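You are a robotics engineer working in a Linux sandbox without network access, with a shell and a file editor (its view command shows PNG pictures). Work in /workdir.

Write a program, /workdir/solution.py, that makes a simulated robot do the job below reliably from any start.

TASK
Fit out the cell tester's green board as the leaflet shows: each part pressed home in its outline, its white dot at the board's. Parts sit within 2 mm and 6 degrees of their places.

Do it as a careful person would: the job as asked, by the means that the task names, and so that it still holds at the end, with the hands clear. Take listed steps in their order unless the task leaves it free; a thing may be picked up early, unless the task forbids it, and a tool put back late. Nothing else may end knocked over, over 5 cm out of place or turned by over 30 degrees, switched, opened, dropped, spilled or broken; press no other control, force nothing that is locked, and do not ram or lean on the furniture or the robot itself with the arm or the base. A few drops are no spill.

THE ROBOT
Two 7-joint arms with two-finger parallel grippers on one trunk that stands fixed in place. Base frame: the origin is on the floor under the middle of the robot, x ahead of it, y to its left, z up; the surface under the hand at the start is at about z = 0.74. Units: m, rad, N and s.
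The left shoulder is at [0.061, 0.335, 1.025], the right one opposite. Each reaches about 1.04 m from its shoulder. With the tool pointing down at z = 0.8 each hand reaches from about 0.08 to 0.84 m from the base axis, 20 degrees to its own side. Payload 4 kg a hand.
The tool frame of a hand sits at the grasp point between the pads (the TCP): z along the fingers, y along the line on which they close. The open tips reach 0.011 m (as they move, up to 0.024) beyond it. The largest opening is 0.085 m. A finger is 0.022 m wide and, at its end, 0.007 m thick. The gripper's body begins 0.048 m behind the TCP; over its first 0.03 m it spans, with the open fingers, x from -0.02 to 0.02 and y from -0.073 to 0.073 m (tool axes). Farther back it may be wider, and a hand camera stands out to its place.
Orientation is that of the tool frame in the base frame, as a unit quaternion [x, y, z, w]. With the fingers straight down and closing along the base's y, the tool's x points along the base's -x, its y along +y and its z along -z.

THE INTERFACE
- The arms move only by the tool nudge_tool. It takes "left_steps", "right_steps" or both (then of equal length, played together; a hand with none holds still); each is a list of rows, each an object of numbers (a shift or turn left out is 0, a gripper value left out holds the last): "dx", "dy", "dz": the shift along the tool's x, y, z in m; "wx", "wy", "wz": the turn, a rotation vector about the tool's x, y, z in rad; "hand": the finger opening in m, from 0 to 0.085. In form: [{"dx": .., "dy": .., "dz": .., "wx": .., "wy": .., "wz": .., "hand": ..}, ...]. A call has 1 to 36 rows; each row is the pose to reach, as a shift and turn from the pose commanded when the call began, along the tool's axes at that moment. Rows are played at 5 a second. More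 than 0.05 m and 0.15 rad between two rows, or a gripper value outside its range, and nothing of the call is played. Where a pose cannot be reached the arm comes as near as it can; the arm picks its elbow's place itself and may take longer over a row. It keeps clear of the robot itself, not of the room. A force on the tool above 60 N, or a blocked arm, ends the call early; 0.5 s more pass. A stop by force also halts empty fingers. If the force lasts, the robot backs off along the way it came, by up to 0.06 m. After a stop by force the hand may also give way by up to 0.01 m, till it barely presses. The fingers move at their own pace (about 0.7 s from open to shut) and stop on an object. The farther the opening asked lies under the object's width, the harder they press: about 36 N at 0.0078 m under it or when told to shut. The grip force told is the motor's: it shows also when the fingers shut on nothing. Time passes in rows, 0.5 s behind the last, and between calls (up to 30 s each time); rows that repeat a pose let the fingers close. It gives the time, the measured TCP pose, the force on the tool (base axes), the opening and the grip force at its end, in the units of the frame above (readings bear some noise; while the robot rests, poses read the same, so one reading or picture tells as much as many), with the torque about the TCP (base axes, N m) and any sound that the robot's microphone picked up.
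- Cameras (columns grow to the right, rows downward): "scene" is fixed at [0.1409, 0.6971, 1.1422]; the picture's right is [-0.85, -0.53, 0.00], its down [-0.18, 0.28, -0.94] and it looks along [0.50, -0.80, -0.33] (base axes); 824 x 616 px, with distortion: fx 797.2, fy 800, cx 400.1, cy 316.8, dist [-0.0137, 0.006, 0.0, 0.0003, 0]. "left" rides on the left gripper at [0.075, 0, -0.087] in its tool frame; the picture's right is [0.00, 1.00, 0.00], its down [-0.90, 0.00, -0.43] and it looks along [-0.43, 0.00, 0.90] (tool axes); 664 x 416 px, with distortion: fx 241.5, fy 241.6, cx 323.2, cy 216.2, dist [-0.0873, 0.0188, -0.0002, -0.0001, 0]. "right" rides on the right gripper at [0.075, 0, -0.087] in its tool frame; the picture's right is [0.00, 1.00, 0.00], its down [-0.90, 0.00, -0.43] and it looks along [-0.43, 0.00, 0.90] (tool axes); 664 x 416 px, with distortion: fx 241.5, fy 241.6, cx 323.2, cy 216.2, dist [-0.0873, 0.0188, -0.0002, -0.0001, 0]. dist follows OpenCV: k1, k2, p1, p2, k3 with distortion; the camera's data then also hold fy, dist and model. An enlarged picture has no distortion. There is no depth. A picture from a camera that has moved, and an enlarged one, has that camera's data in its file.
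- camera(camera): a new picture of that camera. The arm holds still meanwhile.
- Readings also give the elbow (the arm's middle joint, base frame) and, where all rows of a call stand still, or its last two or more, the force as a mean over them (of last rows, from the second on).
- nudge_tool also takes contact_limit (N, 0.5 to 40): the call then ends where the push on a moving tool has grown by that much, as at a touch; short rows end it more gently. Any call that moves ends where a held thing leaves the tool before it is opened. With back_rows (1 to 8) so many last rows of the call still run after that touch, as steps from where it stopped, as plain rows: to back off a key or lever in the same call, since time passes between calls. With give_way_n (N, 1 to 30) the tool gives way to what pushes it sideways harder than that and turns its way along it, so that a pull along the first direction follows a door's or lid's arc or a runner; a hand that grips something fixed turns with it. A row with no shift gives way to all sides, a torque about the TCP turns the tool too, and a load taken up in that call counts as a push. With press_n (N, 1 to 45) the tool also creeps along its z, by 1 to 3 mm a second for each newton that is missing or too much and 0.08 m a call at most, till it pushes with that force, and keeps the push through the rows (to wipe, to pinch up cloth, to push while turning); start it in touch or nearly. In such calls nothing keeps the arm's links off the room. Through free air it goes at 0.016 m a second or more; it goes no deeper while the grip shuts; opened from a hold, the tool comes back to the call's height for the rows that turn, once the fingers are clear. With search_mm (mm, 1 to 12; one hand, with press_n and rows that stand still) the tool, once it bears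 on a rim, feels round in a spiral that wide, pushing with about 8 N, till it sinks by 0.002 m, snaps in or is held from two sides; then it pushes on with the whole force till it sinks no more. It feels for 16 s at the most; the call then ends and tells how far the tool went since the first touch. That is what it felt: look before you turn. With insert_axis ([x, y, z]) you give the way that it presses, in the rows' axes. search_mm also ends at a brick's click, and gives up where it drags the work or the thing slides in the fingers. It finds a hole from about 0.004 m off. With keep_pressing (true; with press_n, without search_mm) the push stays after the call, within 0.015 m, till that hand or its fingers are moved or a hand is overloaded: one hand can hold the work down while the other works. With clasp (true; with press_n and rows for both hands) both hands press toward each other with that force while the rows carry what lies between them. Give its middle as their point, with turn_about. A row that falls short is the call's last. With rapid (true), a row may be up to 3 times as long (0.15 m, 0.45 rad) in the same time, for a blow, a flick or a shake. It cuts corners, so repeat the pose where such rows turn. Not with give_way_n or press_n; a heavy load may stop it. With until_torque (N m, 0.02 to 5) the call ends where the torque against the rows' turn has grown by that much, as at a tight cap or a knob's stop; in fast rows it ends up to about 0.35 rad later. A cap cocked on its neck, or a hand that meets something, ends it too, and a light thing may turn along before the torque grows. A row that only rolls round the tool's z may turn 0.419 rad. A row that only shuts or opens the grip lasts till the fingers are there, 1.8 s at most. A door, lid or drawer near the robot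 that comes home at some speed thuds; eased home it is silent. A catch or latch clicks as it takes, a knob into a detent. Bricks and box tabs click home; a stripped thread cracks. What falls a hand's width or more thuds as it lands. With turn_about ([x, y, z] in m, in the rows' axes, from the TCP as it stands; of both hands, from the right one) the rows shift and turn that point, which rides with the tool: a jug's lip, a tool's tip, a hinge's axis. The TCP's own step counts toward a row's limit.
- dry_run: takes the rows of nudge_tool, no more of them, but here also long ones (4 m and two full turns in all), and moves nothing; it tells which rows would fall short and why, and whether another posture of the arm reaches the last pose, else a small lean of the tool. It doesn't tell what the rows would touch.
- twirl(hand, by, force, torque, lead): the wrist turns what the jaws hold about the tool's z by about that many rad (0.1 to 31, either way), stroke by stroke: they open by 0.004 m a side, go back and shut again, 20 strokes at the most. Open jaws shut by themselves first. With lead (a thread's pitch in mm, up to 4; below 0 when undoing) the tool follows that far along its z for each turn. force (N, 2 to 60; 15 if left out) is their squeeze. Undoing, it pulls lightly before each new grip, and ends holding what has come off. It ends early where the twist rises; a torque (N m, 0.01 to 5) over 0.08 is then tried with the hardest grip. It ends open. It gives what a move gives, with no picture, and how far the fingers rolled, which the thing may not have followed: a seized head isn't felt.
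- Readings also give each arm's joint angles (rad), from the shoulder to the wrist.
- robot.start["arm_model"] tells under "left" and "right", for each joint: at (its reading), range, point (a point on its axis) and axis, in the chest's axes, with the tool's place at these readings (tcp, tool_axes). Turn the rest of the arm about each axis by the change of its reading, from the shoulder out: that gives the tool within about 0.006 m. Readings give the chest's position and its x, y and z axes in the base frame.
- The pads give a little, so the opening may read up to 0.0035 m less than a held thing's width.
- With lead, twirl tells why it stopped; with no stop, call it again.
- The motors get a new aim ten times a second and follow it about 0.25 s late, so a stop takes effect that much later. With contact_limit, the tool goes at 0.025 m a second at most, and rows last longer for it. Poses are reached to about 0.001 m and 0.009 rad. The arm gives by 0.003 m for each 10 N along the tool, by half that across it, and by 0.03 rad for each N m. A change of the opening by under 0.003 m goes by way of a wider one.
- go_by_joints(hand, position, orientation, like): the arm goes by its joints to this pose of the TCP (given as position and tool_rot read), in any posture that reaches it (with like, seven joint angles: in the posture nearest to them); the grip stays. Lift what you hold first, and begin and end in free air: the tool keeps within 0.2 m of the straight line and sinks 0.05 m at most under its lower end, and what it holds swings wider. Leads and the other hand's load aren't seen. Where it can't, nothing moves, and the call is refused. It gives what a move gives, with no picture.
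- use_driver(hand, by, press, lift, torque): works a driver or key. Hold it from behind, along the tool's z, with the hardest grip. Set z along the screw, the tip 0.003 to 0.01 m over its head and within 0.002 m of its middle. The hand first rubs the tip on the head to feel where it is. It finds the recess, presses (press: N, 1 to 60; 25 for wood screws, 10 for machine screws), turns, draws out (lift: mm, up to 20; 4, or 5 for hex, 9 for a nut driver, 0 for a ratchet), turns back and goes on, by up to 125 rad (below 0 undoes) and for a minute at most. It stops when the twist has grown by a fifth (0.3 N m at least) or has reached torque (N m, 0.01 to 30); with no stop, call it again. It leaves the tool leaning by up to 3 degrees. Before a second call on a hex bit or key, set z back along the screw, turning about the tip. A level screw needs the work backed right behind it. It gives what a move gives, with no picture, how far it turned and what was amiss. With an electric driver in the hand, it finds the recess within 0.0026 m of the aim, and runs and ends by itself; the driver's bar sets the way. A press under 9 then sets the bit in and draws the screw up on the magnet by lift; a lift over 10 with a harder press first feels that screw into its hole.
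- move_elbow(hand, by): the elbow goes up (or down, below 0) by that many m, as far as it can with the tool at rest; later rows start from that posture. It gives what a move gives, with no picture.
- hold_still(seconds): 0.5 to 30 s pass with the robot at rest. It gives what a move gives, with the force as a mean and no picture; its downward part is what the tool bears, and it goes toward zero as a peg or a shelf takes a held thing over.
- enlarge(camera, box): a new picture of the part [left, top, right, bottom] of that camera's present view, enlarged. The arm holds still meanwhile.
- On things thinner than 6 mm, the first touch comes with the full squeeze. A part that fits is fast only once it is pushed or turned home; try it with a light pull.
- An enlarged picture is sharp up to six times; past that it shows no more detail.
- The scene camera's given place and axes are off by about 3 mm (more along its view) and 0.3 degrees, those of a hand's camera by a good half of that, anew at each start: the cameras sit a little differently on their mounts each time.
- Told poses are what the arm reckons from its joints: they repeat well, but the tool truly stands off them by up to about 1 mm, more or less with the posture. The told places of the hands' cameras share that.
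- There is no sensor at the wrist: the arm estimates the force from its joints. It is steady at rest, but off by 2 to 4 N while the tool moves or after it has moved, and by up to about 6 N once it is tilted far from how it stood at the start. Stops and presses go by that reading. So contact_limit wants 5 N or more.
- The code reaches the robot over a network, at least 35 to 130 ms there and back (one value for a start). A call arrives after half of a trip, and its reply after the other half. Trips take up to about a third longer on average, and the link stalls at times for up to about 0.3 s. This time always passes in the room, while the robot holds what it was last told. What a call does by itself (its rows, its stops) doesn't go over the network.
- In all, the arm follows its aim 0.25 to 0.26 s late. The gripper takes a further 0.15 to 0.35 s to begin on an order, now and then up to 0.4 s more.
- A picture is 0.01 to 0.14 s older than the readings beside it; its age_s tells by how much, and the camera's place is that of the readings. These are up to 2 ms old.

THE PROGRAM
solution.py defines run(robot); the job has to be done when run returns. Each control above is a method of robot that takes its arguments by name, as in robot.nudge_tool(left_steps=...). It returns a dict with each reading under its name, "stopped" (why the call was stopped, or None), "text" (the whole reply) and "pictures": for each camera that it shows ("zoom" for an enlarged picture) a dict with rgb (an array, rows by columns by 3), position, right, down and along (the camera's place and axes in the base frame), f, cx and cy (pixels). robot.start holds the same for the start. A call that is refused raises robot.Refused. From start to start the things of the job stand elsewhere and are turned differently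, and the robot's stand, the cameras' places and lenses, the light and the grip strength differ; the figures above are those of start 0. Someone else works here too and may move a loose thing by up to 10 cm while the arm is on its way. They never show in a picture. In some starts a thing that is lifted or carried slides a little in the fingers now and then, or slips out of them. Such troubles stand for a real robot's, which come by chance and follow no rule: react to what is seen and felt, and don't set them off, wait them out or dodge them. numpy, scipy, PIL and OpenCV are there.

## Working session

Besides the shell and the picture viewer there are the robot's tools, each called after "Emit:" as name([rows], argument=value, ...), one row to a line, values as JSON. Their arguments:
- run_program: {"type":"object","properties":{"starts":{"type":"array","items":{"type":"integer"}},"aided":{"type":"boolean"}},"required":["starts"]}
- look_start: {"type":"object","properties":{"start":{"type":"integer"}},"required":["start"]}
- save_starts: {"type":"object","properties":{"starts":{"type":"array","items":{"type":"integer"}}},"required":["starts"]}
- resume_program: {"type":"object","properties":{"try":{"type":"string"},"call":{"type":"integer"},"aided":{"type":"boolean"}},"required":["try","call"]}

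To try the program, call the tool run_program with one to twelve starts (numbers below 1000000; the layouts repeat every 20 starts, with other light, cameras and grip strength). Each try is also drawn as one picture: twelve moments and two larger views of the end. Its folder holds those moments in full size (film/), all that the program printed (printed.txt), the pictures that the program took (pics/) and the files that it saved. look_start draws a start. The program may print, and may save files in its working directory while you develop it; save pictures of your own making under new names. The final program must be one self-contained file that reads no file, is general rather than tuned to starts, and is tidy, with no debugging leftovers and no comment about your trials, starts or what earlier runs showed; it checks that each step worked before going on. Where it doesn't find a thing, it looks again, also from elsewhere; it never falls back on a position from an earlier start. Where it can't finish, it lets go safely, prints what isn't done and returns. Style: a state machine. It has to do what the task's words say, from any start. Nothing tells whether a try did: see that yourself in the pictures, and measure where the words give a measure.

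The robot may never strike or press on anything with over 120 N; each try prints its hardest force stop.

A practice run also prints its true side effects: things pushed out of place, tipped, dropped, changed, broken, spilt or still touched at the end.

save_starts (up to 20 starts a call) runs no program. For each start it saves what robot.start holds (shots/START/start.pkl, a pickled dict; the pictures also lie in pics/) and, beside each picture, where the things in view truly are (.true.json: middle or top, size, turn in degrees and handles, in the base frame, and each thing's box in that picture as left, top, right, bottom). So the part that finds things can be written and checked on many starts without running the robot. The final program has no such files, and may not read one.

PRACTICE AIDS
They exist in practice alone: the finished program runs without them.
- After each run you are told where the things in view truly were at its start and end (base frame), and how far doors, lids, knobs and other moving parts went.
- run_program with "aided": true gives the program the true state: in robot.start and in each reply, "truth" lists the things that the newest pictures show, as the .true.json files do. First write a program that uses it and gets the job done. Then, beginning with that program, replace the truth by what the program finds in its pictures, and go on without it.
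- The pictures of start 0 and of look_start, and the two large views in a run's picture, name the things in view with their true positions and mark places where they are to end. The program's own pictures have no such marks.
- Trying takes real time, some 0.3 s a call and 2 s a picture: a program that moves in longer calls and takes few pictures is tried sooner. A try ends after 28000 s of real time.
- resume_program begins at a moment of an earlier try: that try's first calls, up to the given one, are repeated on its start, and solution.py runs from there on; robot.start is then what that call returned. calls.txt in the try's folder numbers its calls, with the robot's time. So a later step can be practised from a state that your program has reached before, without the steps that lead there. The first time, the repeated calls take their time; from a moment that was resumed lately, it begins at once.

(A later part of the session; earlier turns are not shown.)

```bash
cd /workdir; cat src/00_head.py src/10_geometry.py src/20_shape.py src/30_kit.py
```

```text
"""Fits out the cell tester's green board."""

import collections
import functools
import itertools
import math

import cv2
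import numpy as np
from scipy import sparse
from scipy.spatial.transform import Rotation

# ---------------------------------------------------------------- geometry

MM = 0.001
DEG = math.pi / 180
EX, EY, EZ = np.eye(3)


def unit(v):
    v = np.asarray(v, float)
    return v / np.maximum(np.linalg.norm(v, axis=-1, keepdims=True), 1e-12)


def turn(vector):
    return Rotation.from_rotvec(vector).as_matrix()


def turn_vector(matrix):
    return Rotation.from_matrix(matrix).as_rotvec()


def frame(rotation=None, position=(0, 0, 0)):
    pose = np.eye(4)
    if rotation is not None:
        pose[:3, :3] = rotation
    pose[:3, 3] = position
    return pose


def inverse(pose):
    return np.linalg.inv(pose)


def apply(pose, points):
    return np.asarray(points, float) @ pose[:3, :3].T + pose[:3, 3]


def shifted(pose, by):
    return frame(pose[:3, :3], pose[:3, 3] + by)


def turned(pose, vector, about):
    rotation = turn(vector)
    return frame(rotation, about - rotation @ about) @ pose


def swing(a, b):
    """The shortest turn that takes direction a to direction b, as a rotation vector."""
    axis = np.cross(a, b)
    sine = np.linalg.norm(axis)
    if sine < 1e-9:
        return np.zeros(3) if a @ b > 0 else math.pi * unit(np.cross(a, [0.3, 0.5, 0.8]))
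    return axis / sine * math.atan2(sine, a @ b)


def gap(a, b):
    """Distance and angle between two poses."""
    return np.linalg.norm(a[:3, 3] - b[:3, 3]), np.linalg.norm(turn_vector(a[:3, :3].T @ b[:3, :3]))


def angles_between(rotations, rotation):
    return np.arccos(np.clip(((rotations * rotation).sum((-2, -1)) - 1) / 2, -1, 1))


class Boxes:
    """A set of oriented boxes."""

    def __init__(self, poses=(), halves=()):
        self.poses = np.reshape(poses, (-1, 4, 4)).astype(float)
        self.halves = np.reshape(halves, (-1, 3)).astype(float)

    @staticmethod
    def between(*corner_pairs):
        """Boxes along the axes, from pairs of opposite corners in mm."""
        pairs = np.array(corner_pairs, float) * MM
        return Boxes([frame(None, p.mean(0)) for p in pairs], abs(pairs[:, 1] - pairs[:, 0]) / 2)

    def __len__(self):
        return len(self.halves)

    def __add__(self, other):
        return Boxes(np.concatenate([self.poses, other.poses]), np.concatenate([self.halves, other.halves]))

    def __getitem__(self, chosen):
        return Boxes(self.poses[chosen], self.halves[chosen])

    def at(self, poses):
        """The set moved to a pose, or repeated at each of several."""
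        poses = np.reshape(poses, (-1, 1, 4, 4))
        return Boxes(poses @ self.poses, np.tile(self.halves, (len(poses), 1)))

    def grown(self, by):
        return Boxes(self.poses, np.maximum(self.halves + by, 1e-5))

    def corners(self):
        signs = np.array(list(itertools.product((-1, 1), repeat=3)))
        local = signs * self.halves[:, None]
        return local @ self.poses[:, :3, :3].transpose(0, 2, 1) + self.poses[:, None, :3, 3]

    def distances(self, points):
        """Distance of each point to each box."""
        local = (np.reshape(points, (1, -1, 3)) - self.poses[:, None, :3, 3]) @ self.poses[:, :3, :3]
        return np.linalg.norm(np.maximum(abs(local) - self.halves[:, None], 0), axis=-1).T

    def near(self, point, radius):
        return self[self.distances(point)[0] < radius] if len(self) else self

    def hide(self, points, eye):
        """Tells for each point whether a box lies between it and the eye."""
        if not len(self) or not len(points):
            return np.zeros(len(points), bool)
        axes, centres = self.poses[:, :3, :3], self.poses[:, None, :3, 3]
        start = (points[None] - centres) @ axes
        ray = (eye - centres) @ axes - start
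        ray[abs(ray) < 1e-12] = 1e-12
        middle, reach = -start / ray, self.halves[:, None] / abs(ray)
        enter, leave = (middle - reach).max(2), (middle + reach).min(2)
        return ((enter < leave) & (leave > 0) & (enter < 1)).any(0)

    def clearances(self, other, enough):
        """For each box, a lower bound of its distance to another set; below 0 where they overlap."""
        least = np.full(len(self), float(enough))
        if not len(self) or not len(other):
            return least
        near = other.distances(self.poses[:, :3, 3]) < (np.linalg.norm(self.halves, axis=1) + enough)[:, None]
        near &= (self.distances(other.poses[:, :3, 3]) < (np.linalg.norm(other.halves, axis=1) + enough)[:, None]).T
        i, j = np.nonzero(near)
        a, b = self.poses[i, :3, :3].transpose(0, 2, 1), other.poses[j, :3, :3].transpose(0, 2, 1)
        crossed = np.cross(a[:, :, None], b[:, None] + 1e-5).reshape(-1, 9, 3)
        axes = np.concatenate([a, b, unit(crossed)], 1)
        apart = abs(axes @ (other.poses[j, :3, 3] - self.poses[i, :3, 3])[..., None])
        apart -= abs(axes @ a.transpose(0, 2, 1)) @ self.halves[i][..., None]
        apart -= abs(axes @ b.transpose(0, 2, 1)) @ other.halves[j][..., None]
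        np.minimum.at(least, i, apart[..., 0].max(1))
        return least

    def room(self, poses, other, enough=0.01):
        """For each of several poses, how far this set stays there from another."""
        poses = np.reshape(poses, (-1, 4, 4))
        found = [self.at(poses[k:k + 200]).clearances(other, enough).reshape(-1, len(self)).min(1)
                 for k in range(0, len(poses), 200)]
        return np.concatenate(found) if found else np.zeros(0)

    def lowest(self, poses):
        """The height of the set's lowest corner at a pose, or at each of several."""
        return self.at(poses).corners()[..., 2].reshape(*np.shape(poses)[:-2], -1).min(-1)


# ---------------------------------------------------------------- models of things

LINE = 2


class Shape:
    """What a thing looks like: points on its edges and on its faces, and the boxes that fill it.

    It is built in mm. An edge row holds the point, its tangent, the normals of the two faces that
    meet there, the radius of the rounding, the side (for the outline of a round body), the contrast
    (+1 for a light mark, -1 for a dark one, LINE for a thin light line, 0 for an edge), and whether
    it is a fine detail, which repeats too closely to guide a rough fit.
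    """

    def __init__(self, step=1.0):
        self.step = step
        self.edges = np.zeros((0, 16))
        self.skin = np.zeros((0, 7))
        self.colours = np.zeros(0, "U8")
        self.solid = Boxes()
        self.blades = Boxes()

    def add_edge(self, points, tangent, a, b, radius=0.0, side=0, contrast=0, fine=False):
        columns = [np.broadcast_to(c, points.shape) for c in (points * MM, tangent, a, b)]
        columns.append(np.tile((radius * MM, side, contrast, fine), (len(points), 1)))
        self.edges = np.vstack([self.edges, np.hstack(columns)])

    def add_skin(self, points, normal, colour, area):
        rows = np.hstack([points * MM, np.broadcast_to(normal, points.shape), np.full((len(points), 1), area / len(points))])
        self.skin = np.vstack([self.skin, rows])
        self.colours = np.concatenate([self.colours, [colour] * len(rows)])

    def ticks(self, length, step=None):
        count = max(1, round(length / (step or self.step) + 0.0137))
        return (np.arange(count) + 0.5) / count

    def along(self, start, end):
        start, end = np.array(start, float), np.array(end, float)
        return start + self.ticks(np.linalg.norm(end - start))[:, None] * (end - start)

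    def patch(self, centre, u, v):
        a, b = np.meshgrid(*[2 * self.ticks(2 * np.linalg.norm(w), 1.3 * self.step) - 1 for w in (u, v)])
        return centre + a.reshape(-1, 1) * u + b.reshape(-1, 1) * v

    def box(self, centre, size, colour, radius=0.0, foot=True):
        """A box on its foot's middle; without foot, the edges round its foot are left out."""
        half = np.array(size, float) / 2
        centre = np.array(centre, float) + half[2] * EZ
        core = half - radius
        for k in range(3):
            t, a, b = np.roll(np.eye(3), -k, 0)
            for sa, sb in itertools.product((-1, 1), repeat=2):
                if foot or min(sa * a[2], sb * b[2]) >= 0:
                    middle = centre + (sa * a + sb * b) * core
                    self.add_edge(self.along(middle - t * core, middle + t * core), t, sa * a, sb * b, radius)
            for sign in (-1, 1):
                self.add_skin(self.patch(centre + sign * t * half, a * core, b * core), sign * t, colour,
                              4 * (a @ half) * (b @ half))
        self.solid += Boxes(frame(None, centre * MM), half * MM)
        return self

    def ring(self, radius):
        angles = 2 * math.pi * self.ticks(max(2 * math.pi * radius, 8 * self.step))
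        return np.stack([np.cos(angles), np.sin(angles), 0 * angles], 1)

    def drum(self, foot, diameter, height, colour, radius=0.0):
        foot, r = np.array(foot, float), diameter / 2
        out = self.ring(r)
        for z, sign in ((radius, -1), (height - radius, 1)):
            self.add_edge(foot + z * EZ + (r - radius) * out, np.cross(EZ, out), sign * EZ, out, radius)
            face = self.patch(np.zeros(3), r * EX, r * EY)
            face = face[np.linalg.norm(face, axis=1) < 0.9 * r]
            self.add_skin(foot + (z + sign * radius) * EZ + face, sign * EZ, colour, math.pi * r * r)
        for side in (-1, 1):
            self.add_edge(self.along(foot + radius * EZ, foot + (height - radius) * EZ), EZ, EX, EX, r, side)
        levels = self.ticks(height, 1.5 * self.step) * height
        for z in levels:
            self.add_skin(foot + z * EZ + r * out, out, colour, math.pi * diameter * height / len(levels))
        half = np.array([r * math.cos(math.pi / 12), r * math.sin(math.pi / 12), height / 2]) * MM
        for k in range(6):
            self.solid += Boxes(frame(turn(EZ * k * math.pi / 6), (foot + height / 2 * EZ) * MM), half)
        return self

    def pins(self, count, y, length=6.0):
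        for x in (np.arange(count) - (count - 1) / 2) * 2.54:
            line = self.along((x, y, -length), (x, y, 0))
            for side in (-1, 1):
                self.add_edge(line, EZ, EX, EX, 0.38, side, fine=True)
                self.add_edge(np.array([[x, y, -length]]), EX, -EZ, side * EY, fine=True)
            for normal in (EX, -EX, EY, -EY):
                self.add_skin(line[::2], normal, "gold", 0.7 * length)
        self.blades += Boxes.between(((-1.27 * count + 0.6, y - 0.7, -length), (1.27 * count - 0.6, y + 0.7, 0)))
        return self

    def unpaint(self, centre, reach):
        kept = (abs(self.skin[:, :3] / MM - centre) > reach).any(1)
        self.skin, self.colours = self.skin[kept], self.colours[kept]

    def dot(self, centre, diameter, colour="white", sign=1):
        """A round mark on a face that looks up, or down for sign -1."""
        centre, out = np.array(centre, float), self.ring(diameter / 2)
        self.add_edge(centre + diameter / 2 * out, np.cross(sign * EZ, out), sign * EZ, sign * EZ,
                      contrast=-1 if colour == "black" else 1, fine=diameter < 2)
        self.unpaint(centre, (diameter / 2 + 0.2, diameter / 2 + 0.2, 0.1))
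        self.add_skin(centre + diameter / 5 * out, sign * EZ, colour, diameter ** 2)
        return self

    def panel(self, centre, u, v, contrast, colour=None, corner=0.0):
        """A rectangular mark with the half sides u and v; it looks along u x v."""
        centre, u, v = (np.array(w, float) for w in (centre, u, v))
        normal = unit(np.cross(u, v))
        for a, b in ((u, v), (v, -u), (-u, -v), (-v, u)):
            reach = b - corner * unit(b)
            self.add_edge(self.along(centre + a - reach, centre + a + reach), unit(b), normal, normal, contrast=contrast)
        if colour:
            self.unpaint(centre, abs(u) + abs(v) + 0.2)
            self.add_skin(self.patch(centre, 0.8 * u, 0.8 * v), normal, colour, 4 * np.linalg.norm(np.cross(u, v)))
        return self

    def outline(self, eye):
        """The edge points that face an eye: their rows, places, and the directions across them."""
        points, tangents, a, b = (self.edges[:, k:k + 3] for k in (0, 3, 6, 9))
        radius, side, contrast = self.edges[:, 12:15].T
        ray = unit(eye - points)
        faces_a, faces_b = (a * ray).sum(1), (b * ray).sum(1)
        across = unit(np.cross(tangents, ray))
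        rim = (faces_a > 0) != (faces_b > 0)
        across *= np.where(side != 0, side, np.where(rim, np.sign((across * (a + b)).sum(1)), 1))[:, None]
        rim |= side != 0
        points = points + radius[:, None] * np.where(rim[:, None], across, unit(a + b))
        seen = rim | (np.minimum(faces_a, faces_b) > np.where(contrast != 0, 0.2, 0.08))
        seen &= abs((tangents * ray).sum(1)) < 0.97
        rows = np.flatnonzero(seen)
        lift = 0.1 * MM + 0.5 * np.minimum(radius[rows], MM)[:, None]
        outward = np.where(rim[:, None], across, unit(a + b))[rows]
        rows = rows[~self.solid.hide(points[rows] + lift * outward + 0.3 * MM * ray[rows], eye)]
        return rows, points[rows], across[rows], rim[rows]

    def surface(self, eye):
        """The face points that an eye sees, with their colours and the areas that they show it, in mm2."""
        points, normals = self.skin[:, :3], self.skin[:, 3:6]
        facing = (normals * unit(eye - points)).sum(1)
        rows = np.flatnonzero(facing > 0.05)
        rows = rows[~self.solid.hide(points[rows] + 0.15 * MM * normals[rows], eye)]
        return points[rows], self.colours[rows], facing[rows] * self.skin[rows, 6]


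class Kind:
    """A kind of part. Its origin is the middle of the face that seats, its pins point along -z.

    grips lists, for each way of pinching it, the closing axis (0 for x, 1 for y, None for any way
    across a round body), the width, and the face that the pads touch (half length, foot, top).
    rests lists the directions that may point up while it lies on the table.
    """

    def __init__(self, name, colour, shape, grips, rows, symmetry=1, flat=None):
        self.name, self.colour, self.shape, self.grips = name, colour, shape, grips
        self.rows = rows
        self.symmetry = symmetry
        self.round = grips[0][0] is None
        self.rests = [EZ] if len(rows) != 1 or self.round else [EY, -EY]
        if name == "relay" or self.round:
            self.rests += [EX, -EX, EY, -EY]
        self.boxes = shape.solid + shape.blades
        self.corners = self.boxes.corners().reshape(-1, 3)
        self.middle = (self.corners.min(0) + self.corners.max(0)) / 2
        self.radius = np.linalg.norm(self.corners - self.middle, axis=1).max()
        self.top = self.corners[:, 2].max()
        self.flat = np.array([0, 0, self.top]) if flat is None else np.array(flat) * MM

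    def angle(self, a, b):
        """The angle between two poses, less what the part's symmetry hides."""
        between = a[:3, :3].T @ b[:3, :3]
        across = between[0, 0] + between[1, 1]
        across = {0: 1 + between[2, 2], 1: across, 2: abs(across)}[self.symmetry]
        return math.acos(np.clip((across + between[2, 2] - 1) / 2, -1, 1))

    def likeness(self, pose):
        """In how many turns about its own axis the part looks the same from above; 0 stands for all."""
        return {"buzzer": 0, "relay": 1 if pose[2, 2] > 0.6 else 2}.get(self.name, self.symmetry)

    def twin(self, pose, like, symmetry=None):
        """Of the poses that look the same as this one, the nearest to another."""
        count = self.symmetry if symmetry is None else symmetry
        between = pose[:3, :3].T @ like[:3, :3]
        angle = math.atan2(between[1, 0] - between[0, 1], between[0, 0] + between[1, 1])
        if count:
            angle = round(angle * count / (2 * math.pi)) * 2 * math.pi / count
        return pose @ frame(turn(angle * EZ))


def pin_rows(count, spacing=None):
    return [(count, 0.0)] if spacing is None else [(count, -spacing / 2), (count, spacing / 2)]


def module(name, colour, size, rows, dot, fittings, flat):
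    shape, foot, top = Shape().box((0, 0, 2.45), (*size, 1.6), colour), 2.45, 4.05
    for count, y in rows:
        shape.box((0, y, 0), (count * 2.54, 2.5, foot), "black").pins(count, y)
        for x in (np.arange(count) - (count - 1) / 2) * 2.54:
            shape.dot((x, y, top), 1.8)
    shape.dot((*dot, top), 3.6)
    for x, fitting, tint, radius in fittings:
        shape.box((x, 0, top), fitting, tint, radius, foot=False)
    grips = [(0, size[0], size[1] / 2, foot, top), (1, size[1], size[0] / 2, foot, top)]
    return Kind(name, colour, shape, grips, rows, flat=flat)


def make_kinds():
    card = Shape().box((0, 0, 2.6), (26, 1.6, 19.4), "red", 0.2).box((0, 0, 0), (20.3, 2.5, 2.6), "black").pins(8, 0)
    for side in (-1, 1):
        card.box((-5 * side, 1.4 * side, 9.5), (7, 1.2, 7), "black", 0.3).box((7 * side, 1.4 * side, 12), (5, 1.2, 6), "brown", 0.3)
    relay = Shape().box((0, 0, 0), (19, 15.55, 15.55), "orange", 0.8).pins(5, -5).pins(5, 5).dot((-6.85, 5, 15.55), 3.5)
    plug = Shape().box((0, 0, 0), (20, 13, 14), "green", 0.9).pins(6, 0).dot((-7.3, 4.1, 14), 3.5)
    for x in (-5, 0, 5):
        plug.panel((x, -6.5, 5.95), 1.67 * EX, 2.03 * EZ, -1, "black").dot((x, -0.95, 14), 3.7, "metal")
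    fuse = Shape().box((0, 0, 0), (19, 4.5, 10.2), "yellow", 0.5).box((0, 0, 10), (19, 6, 3), "yellow", 0.5).pins(6, 0)
    buzzer = Shape(0.7).drum((0, 0, 0), 14, 9.3, "black").drum((0, 0, 9.3), 12.8, 0.7, "black")
    buzzer.dot((0, 0, 10), 2.45, "metal").pins(3, 0)
    knob = Shape().drum((0, 0, 0), 19.7, 15, "grey").dot((0, 0, 16), 18, "grey").dot((0, 0, 0), 6.6, "black", -1)
    knob.solid += Boxes.between(((-6, -6, 15), (6, 6, 15.9)))
    kinds = [
        module("processor", "blue", (52, 27), pin_rows(18, 22.86), (-23.1, 8.1),
               [(8, (18.4, 16, 3), "metal", 0.3), (-23, (6.2, 9, 3.2), "metal", 1.2), (-10, (5, 5, 0.8), "black", 0.2)],
               (3, 0, 7.05)),
        module("radio", "purple", (30, 20), pin_rows(8, 15.24), (-12, 4.5),
               [(10, (3.6, 9.4, 1.9), "metal", 0.9), (1, (5.8, 5.8, 1), "black", 0.2)], (0, 0, 5.5)),
        module("display", "black", (42, 30), pin_rows(7, 25.4), (-18.1, 9.55),
               [(3, (33.7, 21.1, 2.05), "black", 0.3)], (0, 0, 6.1)),
        Kind("card", "red", card, [(0, 26, 0.8, 2.6, 22), (1, 4, 9, 9.5, 18)], pin_rows(8), 2),
        Kind("relay", "orange", relay, [(0, 19, 7, 0.8, 14.7), (1, 15.5, 8.7, 0.8, 14.7)], pin_rows(5, 10)),
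        Kind("plug", "green", plug, [(0, 20, 5.6, 0.9, 13.1), (1, 13, 9.1, 0.9, 13.1)], pin_rows(6)),
        Kind("fuse", "yellow", fuse, [(0, 19, 2, 0.5, 12.5), (1, 6, 9, 10.3, 12.7)], pin_rows(6), 2),
        Kind("buzzer", "black", buzzer, [(None, 14, 0.5, 0, 9.3)], pin_rows(3), 2),
        Kind("knob", "grey", knob, [(None, 20, 0.8, 0, 15)], [], 0),
    ]
    return {kind.name: kind for kind in kinds}


KINDS = make_kinds()

# The leaflet's places in the order of its steps, in mm from the middle of the green board.
# The board's x runs along its title; its white dots lie towards -x and +y, like those of the parts.
LEAFLET = [
    ("processor", -62, -6),
    ("radio", 0, -6), ("display", 66, -6),
    ("card", -90, 46), ("card", -52, 46), ("card", -14, 46), ("card", 24, 46),
    ("relay", 60, 44), ("relay", 94, 44),
    ("plug", -88, -54), ("plug", -48, -54),
    ("knob", 84, -54), ("buzzer", 40, -54), ("fuse", -4, -54),
]
OUTLINES = {"processor": (52, 27), "radio": (30, 20), "display": (42, 30), "card": (26, 7), "relay": (19, 15.5),
            "plug": (20, 13), "knob": (20, 20), "buzzer": (14, 14), "fuse": (19, 7)}
SOCKET_HEIGHT = 8.0
SHAFT_TOP = 16.4
BOARD_HEIGHT = 21.6 * MM
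TRAY_HEIGHT = 6 * MM
TRAY_SPOTS = [(-66, 58), (8, 58), (72, 58), (-66, 0), (8, 0), (-40, -52), (48, -52)]
TRAY_KINDS = [["processor", "relay", "card", "card", "plug", "fuse", "buzzer"],
              ["display", "radio", "relay", "card", "card", "plug", "knob"]]


def add_sockets(shape, kind, x, y, colour):
    for count, offset in kind.rows:
        shape.box((x, y + offset, 0), (count * 2.54 + 3, 5.3, SOCKET_HEIGHT), colour)
        shape.panel((x, y + offset, SOCKET_HEIGHT), (count * 1.27 + 0.5) * EX, 1.7 * EY, 0)


def make_board():
    board = Shape(1.5).panel((0, 0, 0), 109.8 * EX, 74.9 * EY, 0)
    for name, x, y in LEAFLET:
        width, depth = OUTLINES[name]
        board.panel((x, y, 0), (width / 2 + 1.82) * EX, (depth / 2 + 1.82) * EY, LINE, corner=1.5)
        if KINDS[name].symmetry == 1:
            board.dot((x - width / 2 - 2.05, y + depth / 2 + 5.05, 0), 4.45)
        add_sockets(board, KINDS[name], x, y, "black")
        if name == "knob":
            board.box((x, y, 0), (11.8, 11.8, 7), "metal").drum((x, y, 7), 5.9, SHAFT_TOP - 7.8, "metal")
    board.solid += Boxes.between(((-110, -75, -1.6), (110, 75, -0.05)), ((-118, -83, -21.6), (118, 83, -9.6)))
    return board


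def make_tray(names):
    tray = Shape(2.0).box((0, 0, -6), (220, 190, 6), "grey", 0.5)
    for name, (x, y) in zip(names, TRAY_SPOTS):
        add_sockets(tray, KINDS[name], x, y, "pink")
        if name == "knob":
            tray.drum((x, y, 0), 5.5, 7, "pink")
    return tray


BOARD = make_board()
TRAYS = [make_tray(names) for names in TRAY_KINDS]
```

```bash
cd /workdir; cat src/40_view.py src/45_search.py
```

```text
# ---------------------------------------------------------------- pictures and pose fitting

# Hue and its tolerance in degrees, and the least saturation, once the colour cast is taken out.
PAINTS = {"red": (3, 7, 0.42), "orange": (21, 7.5, 0.5), "yellow": (47, 9, 0.62), "green": (108, 28, 0.27),
          "board": (135, 30, 0.22), "blue": (218, 16, 0.28), "purple": (266, 18, 0.2), "pink": (351, 8, 0.25)}


def ramp(values, middle, half_width):
    return np.clip(0.5 + (values - middle) / (2 * half_width), 0, 1)


def colour_gain(views):
    """The gain for each colour channel that makes the greys of these pictures neutral."""
    colours = np.concatenate([cv2.blur(view.rgb, (4, 4))[::4, ::4].reshape(-1, 3) for view in views]).astype(float)
    colours = colours[(colours.min(1) > 40) & (colours.max(1) < 245)]
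    casts, cast = np.log(colours / colours[:, 1:2]), np.array([0.04, 0, -0.04])
    for radius in (0.18, 0.12, 0.08, 0.06):
        grey = np.linalg.norm(casts - cast, axis=1) < radius
        cast = np.median(casts[grey], 0) if grey.any() else cast
    return np.exp(-cast)


class View:
    """A picture without distortion, where it was taken from, and the boxes that may hide things in it."""

    def __init__(self, picture, pose=None, cover=None, gain=1.0):
        u, _, v = np.linalg.svd(np.stack([picture["right"], picture["down"], picture["along"]], 1))
        self.pose = frame(u @ v, picture["position"]) if pose is None else pose
        self.f, self.centre = picture["f"], np.array([picture["cx"], picture["cy"]])
        self.rgb = np.asarray(picture["rgb"], np.uint8)
        self.cover = Boxes() if cover is None else cover
        self.gain = gain
        self._slopes, self._tints = {}, {}

    @property
    def eye(self):
        return self.pose[:3, 3]

    def project(self, points):
        local = apply(inverse(self.pose), points)
        depth = np.maximum(local[..., 2], 1e-4)
        return self.centre + self.f * local[..., :2] / depth[..., None], depth

    def rays(self, pixels):
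        flat = (np.asarray(pixels, float) - self.centre) / self.f
        return np.concatenate([flat, np.ones_like(flat[..., :1])], -1) @ self.pose[:3, :3].T

    def on_level(self, pixels, z):
        rays = self.rays(pixels)
        return self.eye + rays * (z - self.eye[2]) / np.minimum(rays[..., 2:], -1e-3)

    def inside(self, pixels, margin=3):
        return ((pixels > margin) & (pixels < np.array(self.rgb.shape[1::-1]) - 1 - margin)).all(-1)

    def slopes(self, blur):
        """Colour slopes along columns and rows, and the brightness that they are measured against."""
        if blur not in self._slopes:
            smooth = cv2.GaussianBlur(self.rgb.astype(np.float32), (0, 0), blur)
            scale = math.hypot(blur, 1.0) / 8
            self._slopes[blur] = (cv2.Sobel(smooth, -1, 1, 0, scale=scale), cv2.Sobel(smooth, -1, 0, 1, scale=scale),
                                  cv2.GaussianBlur(smooth.max(2), (0, 0), 2 + blur) + 25)
        return self._slopes[blur]

    def likeness(self, colour):
        """For each pixel, how much it looks like a colour (0 to 1)."""
        if colour not in self._tints:
            smooth = cv2.GaussianBlur(self.rgb.astype(np.float32), (0, 0), 0.8)
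            if colour == "orange":
                smooth[..., 0] *= 1 + 0.15 * ramp(smooth[..., 0], 246, 5)
            hue, saturation, value = cv2.split(cv2.cvtColor(smooth * np.float32(self.gain), cv2.COLOR_RGB2HSV))
            if colour in PAINTS:
                middle, tolerance, least = PAINTS[colour]
                found = ramp(-abs((hue - middle + 180) % 360 - 180), -tolerance, 3)
                found = found * ramp(saturation, least, 0.07) * ramp(value, 22, 8)
            elif colour == "black":
                found = ramp(-value / np.percentile(value[::4, ::4], 70), -0.52, 0.15) * ramp(-saturation * value, -30, 10)
            elif colour == "white":
                found = ramp(value / np.percentile(value[::4, ::4], 50), 0.75, 0.2) * ramp(-saturation, -0.33, 0.1)
            elif colour in ("grey", "metal"):
                found = ramp(-saturation, -0.36, 0.1)
            else:
                found = ramp(-abs(hue - 40), -22, 6) * ramp(saturation * value, 14, 6)
            self._tints[colour] = found.astype(np.float32)
        return self._tints[colour]


def sample(image, pixels):
    grid = np.asarray(pixels, np.float32)
    flat = grid.ndim == 2
    found = cv2.remap(image, grid[:, None] if flat else grid, None, cv2.INTER_LINEAR, borderMode=cv2.BORDER_REPLICATE)
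    return found[:, 0] if flat else found


def match_edges(shape, pose, view, reach, others=None):
    """Looks across each visible edge of the model for an edge in the picture.

    Gives the model's rows, their places, the directions in which the picture measures them,
    how far off the found edges lie in those directions, and how clear they are (0 to 1).
    """
    rows, points, across, _ = shape.outline(apply(inverse(pose), view.eye))
    points, across = apply(pose, points), across @ pose[:3, :3].T
    pixels, depth = view.project(points)
    kept = view.inside(pixels) & ((shape.edges[rows, 15] == 0) | (reach < 1.1 * MM))
    kept[kept] = ~(view.cover if others is None else view.cover + others).hide(points[kept], view.eye)
    rows, points, across, pixels, depth = (a[kept] for a in (rows, points, across, pixels, depth))
    if not len(rows):
        return rows, points, points, depth, depth
    tangent = unit(view.project(points + 1e-4 * shape.edges[rows, 3:6] @ pose[:3, :3].T)[0] - pixels)
    normal = tangent[:, ::-1] * (1, -1)
    normal *= np.sign(((view.project(points + 1e-4 * across)[0] - pixels) * normal).sum(1))[:, None]

    size = depth / view.f
    span = max(2.5, reach / np.median(size))
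    steps = np.linspace(-span, span, 2 * min(12, math.ceil(span / 0.7)) + 1)
    by_column, by_row, level = view.slopes(1.0 if span < 10 else 2.0)
    grid = pixels[:, None] + steps[:, None] * normal[:, None]
    du, dv = sample(by_column, grid), sample(by_row, grid)
    slope = du * normal[:, None, :1] + dv * normal[:, None, 1:]
    aslant = np.linalg.norm(du * tangent[:, None, :1] + dv * tangent[:, None, 1:], axis=2)
    contrast = shape.edges[rows, 14:15]
    height = np.where(contrast != 0, np.maximum(-contrast * slope.sum(2), 0) / math.sqrt(3), np.linalg.norm(slope, axis=2))
    line = contrast[:, 0] == LINE
    height[line] = np.maximum(-np.gradient(slope[line].sum(2), steps, axis=1), 0)
    strength = np.maximum(height - aslant, 0) / sample(level, grid)
    clarity = strength ** 2 / (strength ** 2 + 0.035 ** 2)
    peak = np.zeros(height.shape, bool)
    peak[:, 1:-1] = (height[:, 1:-1] > height[:, :-2]) & (height[:, 1:-1] >= height[:, 2:])
    merit = peak * clarity * np.exp(-(steps / span) ** 2)
    n, k = np.arange(len(rows)), np.clip(merit.argmax(1), 1, len(steps) - 2)
    before, top, after = height[n, k - 1], height[n, k], height[n, k + 1]
    fine = np.clip(0.5 * (after - before) / np.maximum(2 * top - before - after, 1e-6), -0.5, 0.5)
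    offset = (steps[k] + fine * (steps[1] - steps[0])) * size
    flat = (pixels - view.centre) / view.f
    direction = np.column_stack([normal, -(normal * flat).sum(1)]) @ view.pose[:3, :3].T
    return rows, points, direction, offset, (peak * clarity)[n, k]


def stiffness(shift, tilt, axes=None):
    """How firmly a prior holds a pose, from its spreads along and about the given axes."""
    axes = np.eye(3) if axes is None else axes
    matrix = np.zeros((6, 6))
    for k, spread in ((0, shift), (3, tilt)):
        matrix[k:k + 3, k:k + 3] = axes @ np.diag(1 / (np.ones(3) * spread) ** 2) @ axes.T
    return matrix


EDGE_SPREAD = 0.25 * MM
FREE = stiffness(0.01, 0.3)


def fit(shape, pose, views, reaches=(2.5, 1.5, 1.0, 0.6, 0.4), hold=FREE, prior=None, others=None, about=None):
    """Moves a model till its edges lie on those of the pictures; hold ties it to the prior pose."""
    prior = pose if prior is None else prior
    pivot = np.zeros(3) if about is None else apply(inverse(pose), about)
    for reach in reaches:
        found = [match_edges(shape, pose, view, reach * MM, others) for view in views]
        _, points, direction, offset, clarity = (np.concatenate(column) for column in zip(*found))
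        centre = apply(pose, pivot)
        jacobian = np.hstack([direction, np.cross(points - centre, direction)])
        pull = np.concatenate([apply(prior, pivot) - centre, turn_vector(prior[:3, :3] @ pose[:3, :3].T)])
        step = np.zeros(6)
        for scale in (0.6, 0.4, 0.25, 0.2):
            weight = clarity / (1 + ((offset - jacobian @ step) / (scale * reach * MM)) ** 2) / EDGE_SPREAD ** 2
            step = np.linalg.solve(jacobian.T @ (weight[:, None] * jacobian) + hold,
                                   jacobian.T @ (weight * offset) + hold @ pull)
        pose = shifted(turned(pose, step[3:], centre), step[:3])
    return pose


def crowding(places, size):
    """For each point of a plane, how many share its square of this size."""
    _, square, counts = np.unique(np.round(places / size) @ (1, 1j), return_inverse=True, return_counts=True)
    return counts[square]


def agreement(shape, pose, view, others=None):
    """For each visible edge point, its row, the length of edge that it stands for in mm, and how well
    an edge of the picture lies on it (0 to 1)."""
    rows, points, _, offset, clarity = match_edges(shape, pose, view, 0.5 * MM, others)
    size = view.project(pose[:3, 3])[1] / view.f
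    lengths = shape.step / crowding(view.project(points)[0] * size, shape.step * MM)
    return rows, lengths, clarity * np.exp(-0.5 * (offset / math.hypot(0.2 * MM, 0.7 * size)) ** 2)


# ---------------------------------------------------------------- recognising parts

EDGE_WORTH = 1.6
EDGE_PAR = 0.4

Sighting = collections.namedtuple("Sighting", "pose evidence edges colour")


def axes_along(z, x=(0.37, 0.48, 0.8)):
    """Axes with the given z, and with x as near to the given one as can be."""
    z = unit(z)
    y = unit(np.cross(z, x))
    return np.stack([np.cross(y, z), y, z], 1)


def judge(kind, pose, view, others=None):
    """How well a pose explains a picture: the sum of its evidence, and its share of edges and of colour."""
    rows, lengths, marks = agreement(kind.shape, pose, view, others)
    points, colours, areas = kind.shape.surface(apply(inverse(pose), view.eye))
    points = apply(pose, points)
    pixels = view.project(points)[0]
    seen = view.inside(pixels) & ~(view.cover if others is None else view.cover + others).hide(points, view.eye)
    if not len(rows) or not seen.any():
        return -math.inf, 0.0, 0.0
    likeness = np.zeros(len(points))
    for colour in set(colours[seen]):
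        chosen = seen & (colours == colour)
        likeness[chosen] = sample(view.likeness(colour), pixels[chosen])
    weights = areas * seen * np.where(colours == "white", 2, colours != "brown")
    par = np.where(np.isin(colours, ["grey", "metal", "gold"]), 0.85, 0.5)
    evidence = weights @ (likeness - par) + EDGE_WORTH * lengths @ (marks - EDGE_PAR)
    return evidence, lengths @ marks / lengths.sum(), weights @ likeness / max(weights.sum(), 1e-6)


class Gallery:
    """How a kind of part looks from all sides, as coarse templates of colours and edges."""

    REACH, PLAY, SLANTS, DISTANCE = 16, 6, 6, 0.2

    def __init__(self, kind, sides=200, rolls=48):
        self.kind = kind
        self.cell = kind.radius / (self.REACH - 2.5)
        self.colours = sorted({kind.colour, "black", "white"} & set(kind.shape.colours))
        width = 2 * self.REACH + 1
        heights = 1 - (np.arange(sides) + 0.5) * 2 / sides
        bearings = np.arange(sides) * math.pi * (3 - math.sqrt(5))
        eyes = np.stack([np.cos(bearings), np.sin(bearings), 0 * heights], 1) * np.sqrt(1 - heights ** 2)[:, None] + heights[:, None] * EZ
        if kind.symmetry == 0:
            eyes = [turn(EY * angle) @ EZ for angle in np.linspace(0.03, math.pi - 0.03, 19)]
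        spins = np.exp(2j * math.pi * np.arange(rolls) / rolls)[:, None]
        blocks, rotations = [], []
        for eye in eyes:
            camera = frame(axes_along(-eye), kind.middle + self.DISTANCE * eye)
            _, edge, across, _ = kind.shape.outline(camera[:3, 3])
            skin, colours, areas = kind.shape.surface(camera[:3, 3])
            kept = np.isin(colours, self.colours)
            local = apply(inverse(camera), np.vstack([edge, skin[kept]]))
            flat = (local[:, 0] + 1j * local[:, 1]) * self.DISTANCE / local[:, 2] / self.cell * spins
            slant = np.angle(across @ camera[:3, :2] @ (1, 1j) * spins) / math.pi * self.SLANTS
            layer = self.SLANTS + np.searchsorted(self.colours, colours[kept])
            layer = np.hstack([np.round(slant) % self.SLANTS, np.broadcast_to(layer, (rolls, len(layer)))])
            cells = (layer * width + np.round(flat.imag) + self.REACH) * width + np.round(flat.real) + self.REACH
            lengths = np.minimum(kind.shape.step, self.cell / MM / crowding(local[:len(edge), :2], self.cell))
            weights = np.concatenate([EDGE_WORTH * lengths, (areas * np.where(colours == "white", 2, 1))[kept]]).astype(np.float32)
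            blocks.append(sparse.csr_matrix(
                (np.tile(weights, rolls), (np.repeat(np.arange(rolls), len(weights)), cells.ravel().astype(int))),
                shape=(rolls, (self.SLANTS + len(self.colours)) * width ** 2)))
            rotations.append(turn(np.angle(spins) * EZ) @ camera[:3, :3].T)
        self.templates, self.rotations = sparse.vstack(blocks, "csr"), np.concatenate(rotations)

    def layers(self, view, patch):
        """The evidence for edges and colours on a grid that faces the camera."""
        fine = 3
        steps = (np.arange(fine * (2 * (self.REACH + self.PLAY) + 1)) - fine * (self.REACH + self.PLAY) - 1) * self.cell / fine
        points = apply(patch, np.stack([*np.meshgrid(steps, steps), np.zeros((len(steps),) * 2)], 2))
        pixels = view.project(points)[0]
        picture = cv2.GaussianBlur(sample(view.rgb, pixels).astype(np.float32), (0, 0), 0.8)
        du, dv = (cv2.Sobel(picture, -1, *order, scale=0.16) for order in ((1, 0), (0, 1)))
        level = cv2.GaussianBlur(picture.max(2), (0, 0), 3) + 25
        layers = []
        for angle in np.arange(self.SLANTS) * math.pi / self.SLANTS:
            c, s = math.cos(angle), math.sin(angle)
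            strength = np.maximum(np.linalg.norm(c * du + s * dv, axis=2) - np.linalg.norm(c * dv - s * du, axis=2), 0) / level
            layers.append(cv2.GaussianBlur(cv2.dilate(strength ** 2 / (strength ** 2 + 0.05 ** 2), np.ones((2, 2))), (0, 0), 1.5) - 0.3)
        for colour in self.colours:
            layers.append(cv2.blur(sample(view.likeness(colour), pixels), (fine, fine)) - {"grey": 0.85, "white": 0.35}.get(colour, 0.5))
        points, pixels = points[1::fine, 1::fine], pixels[1::fine, 1::fine]
        seen = view.inside(pixels) & ~view.cover.hide(points.reshape(-1, 3), view.eye).reshape(pixels.shape[:2])
        return np.stack(layers)[:, 1::fine, 1::fine] * seen

    def guesses(self, view, point, count):
        """The best distinct poses with their middles near a point: some that rest on a face, and some free ones."""
        patch = frame(axes_along(point - view.eye), point)
        play = 2 * self.PLAY + 1
        windows = np.lib.stride_tricks.sliding_window_view(self.layers(view, patch), (play, play), (1, 2))
        scores = self.templates @ windows.reshape(-1, play ** 2).astype(np.float32)
        rotations = patch[:3, :3] @ self.rotations
        resting = abs(rotations[:, 2]).max(1) > math.cos(0.22)
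        found = []
        for level, limit in ((True, count), (False, 2 * count)):
            for row in np.argsort(-np.where(resting == level, scores.max(1), -np.inf))[:40 * count]:
                v, u = np.array(divmod(scores[row].argmax(), play)) - self.PLAY
                rotation = levelled(rotations[row]) if level else rotations[row]
                pose = frame(rotation, apply(patch, (u * self.cell, v * self.cell, 0)) - rotation @ self.kind.middle)
                if len(found) < limit and all(self.kind.angle(pose, other) > 0.3 for other in found):
                    found.append(pose)
        return found


gallery = functools.lru_cache(None)(Gallery)


def levelled(rotation):
    """The nearest orientation that has one of its axes upright."""
    k = abs(rotation[2]).argmax()
    return turn(swing(rotation[:, k] * np.sign(rotation[2, k]), EZ)) @ rotation


def refine(kind, pose, view, reaches, tilt=0.15, others=None):
    """Fits a pose that is known only roughly, but for its distance from the camera."""
    middle = apply(pose, kind.middle)
    sight = axes_along(middle - view.eye)
    hold = stiffness((0.01, 0.01, 0.02 * tilt), (tilt, tilt, 0.2), sight)
    return fit(kind.shape, pose, [view], reaches, hold, others=others, about=middle)


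def variants(kind, pose, view):
    """Poses that may be mistaken for this one: turned over, or tilted a little to the camera."""
    body = kind.shape.solid.poses[0, :3, 3]
    middle = apply(pose, body)
    *across, sight = axes_along(middle - view.eye, pose[:3, 0]).T
    facing = -sight * np.sign(-sight @ pose[:3, 2])
    spins = [*(math.pi * pose[:3, :3].T), *(sign * 0.14 * axis for axis in across for sign in (-1, 1)),
             2 * swing(pose[:3, 2], facing), turn_vector(levelled(pose[:3, :3]) @ pose[:3, :3].T)]
    if kind.name == "relay":
        spins += [math.pi / 2 * pose[:3, 2], -math.pi / 2 * pose[:3, 2]]
    return [turned(pose, spin, middle) for spin in spins]


def recognise(kind, view, point, others=None):
    """Poses in which a loose part near a point may lie, the best first, each with its judgement."""
    def ranked(poses, *stages):
        found = []
        for pose in poses:
            for reaches, tilt in stages:
                pose = refine(kind, pose, view, reaches, tilt, others)
            evidence, edges, colour = judge(kind, pose, view, others)
            unusual = int(pose[2, 2] < -0.5) + int(abs(pose[2, :3]).max() < math.cos(0.1))
            found.append(Sighting(pose, evidence - 0.3 * kind.radius / MM * unusual, edges, colour))
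        return sorted(found, key=lambda sighting: -sighting.evidence)

    rough = ((max(1.8, 0.1 * kind.radius / MM), 1.4), 0.02), ((1.2, 0.8), 0.15)
    near, fine = ((1.0, 0.8), 0.02), ((0.8, 0.5, 0.4), 0.15)
    found = ranked([sighting.pose for sighting in ranked(gallery(kind).guesses(view, point, 5), *rough)[:4]], fine)
    for _ in range(3):
        best = found[0]
        if best.edges < 0.3:
            break
        poses = variants(kind, best.pose, view)
        found += ranked(poses, near, fine) + ranked(poses if best.edges < 0.7 else [], *rough, fine)
        found.sort(key=lambda sighting: -sighting.evidence)
        if found[0].evidence < best.evidence + 0.05 * abs(best.evidence):
            break
    return found


def likeliest(kind, poses, view, others=None):
    return max((Sighting(pose, *judge(kind, pose, view, others)) for pose in poses), key=lambda sighting: sighting.evidence)


def spins_of(kind):
    """The turns about its axis that a part may have, of which only its dot or its pins tell."""
    return [frame(turn(angle * DEG * EZ)) for angle in {"buzzer": range(0, 180, 4)}.get(kind.name, (0, 180)[:3 - (kind.symmetry or 2)])]


def respun(kind, pose, view):
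    """A pose, turned about the part's axis where the picture clearly shows its dot or its pins elsewhere."""
    poses = pose @ np.array(spins_of(kind))
    evidence = np.array([judge(kind, spun, view)[0] for spun in poses])
    return poses[evidence.argmax() if evidence.max() > evidence[0] + (4 if kind.round else 10) else 0]


def standing_card(view, holder, others):
    """Poses in which a card may stand in a holder, each with its judgement."""
    kind, found = KINDS["card"], []
    hold = stiffness((0.003, 0.003, 0.0002), (0.06, 0.003, 0.03), holder[:3, :3])
    for x, y, tilt in itertools.product((-3, 0, 3), (-1.5, 1.5), (-0.06, 0, 0.06)):
        start = holder @ frame(turn(tilt * EX), (x * MM, y * MM, 0))
        pose = fit(kind.shape, start, [view], (2.5, 1.5, 1, 0.6, 0.4), hold, holder, others)
        found.append(Sighting(pose, *judge(kind, pose, view, others)))
    return found
```

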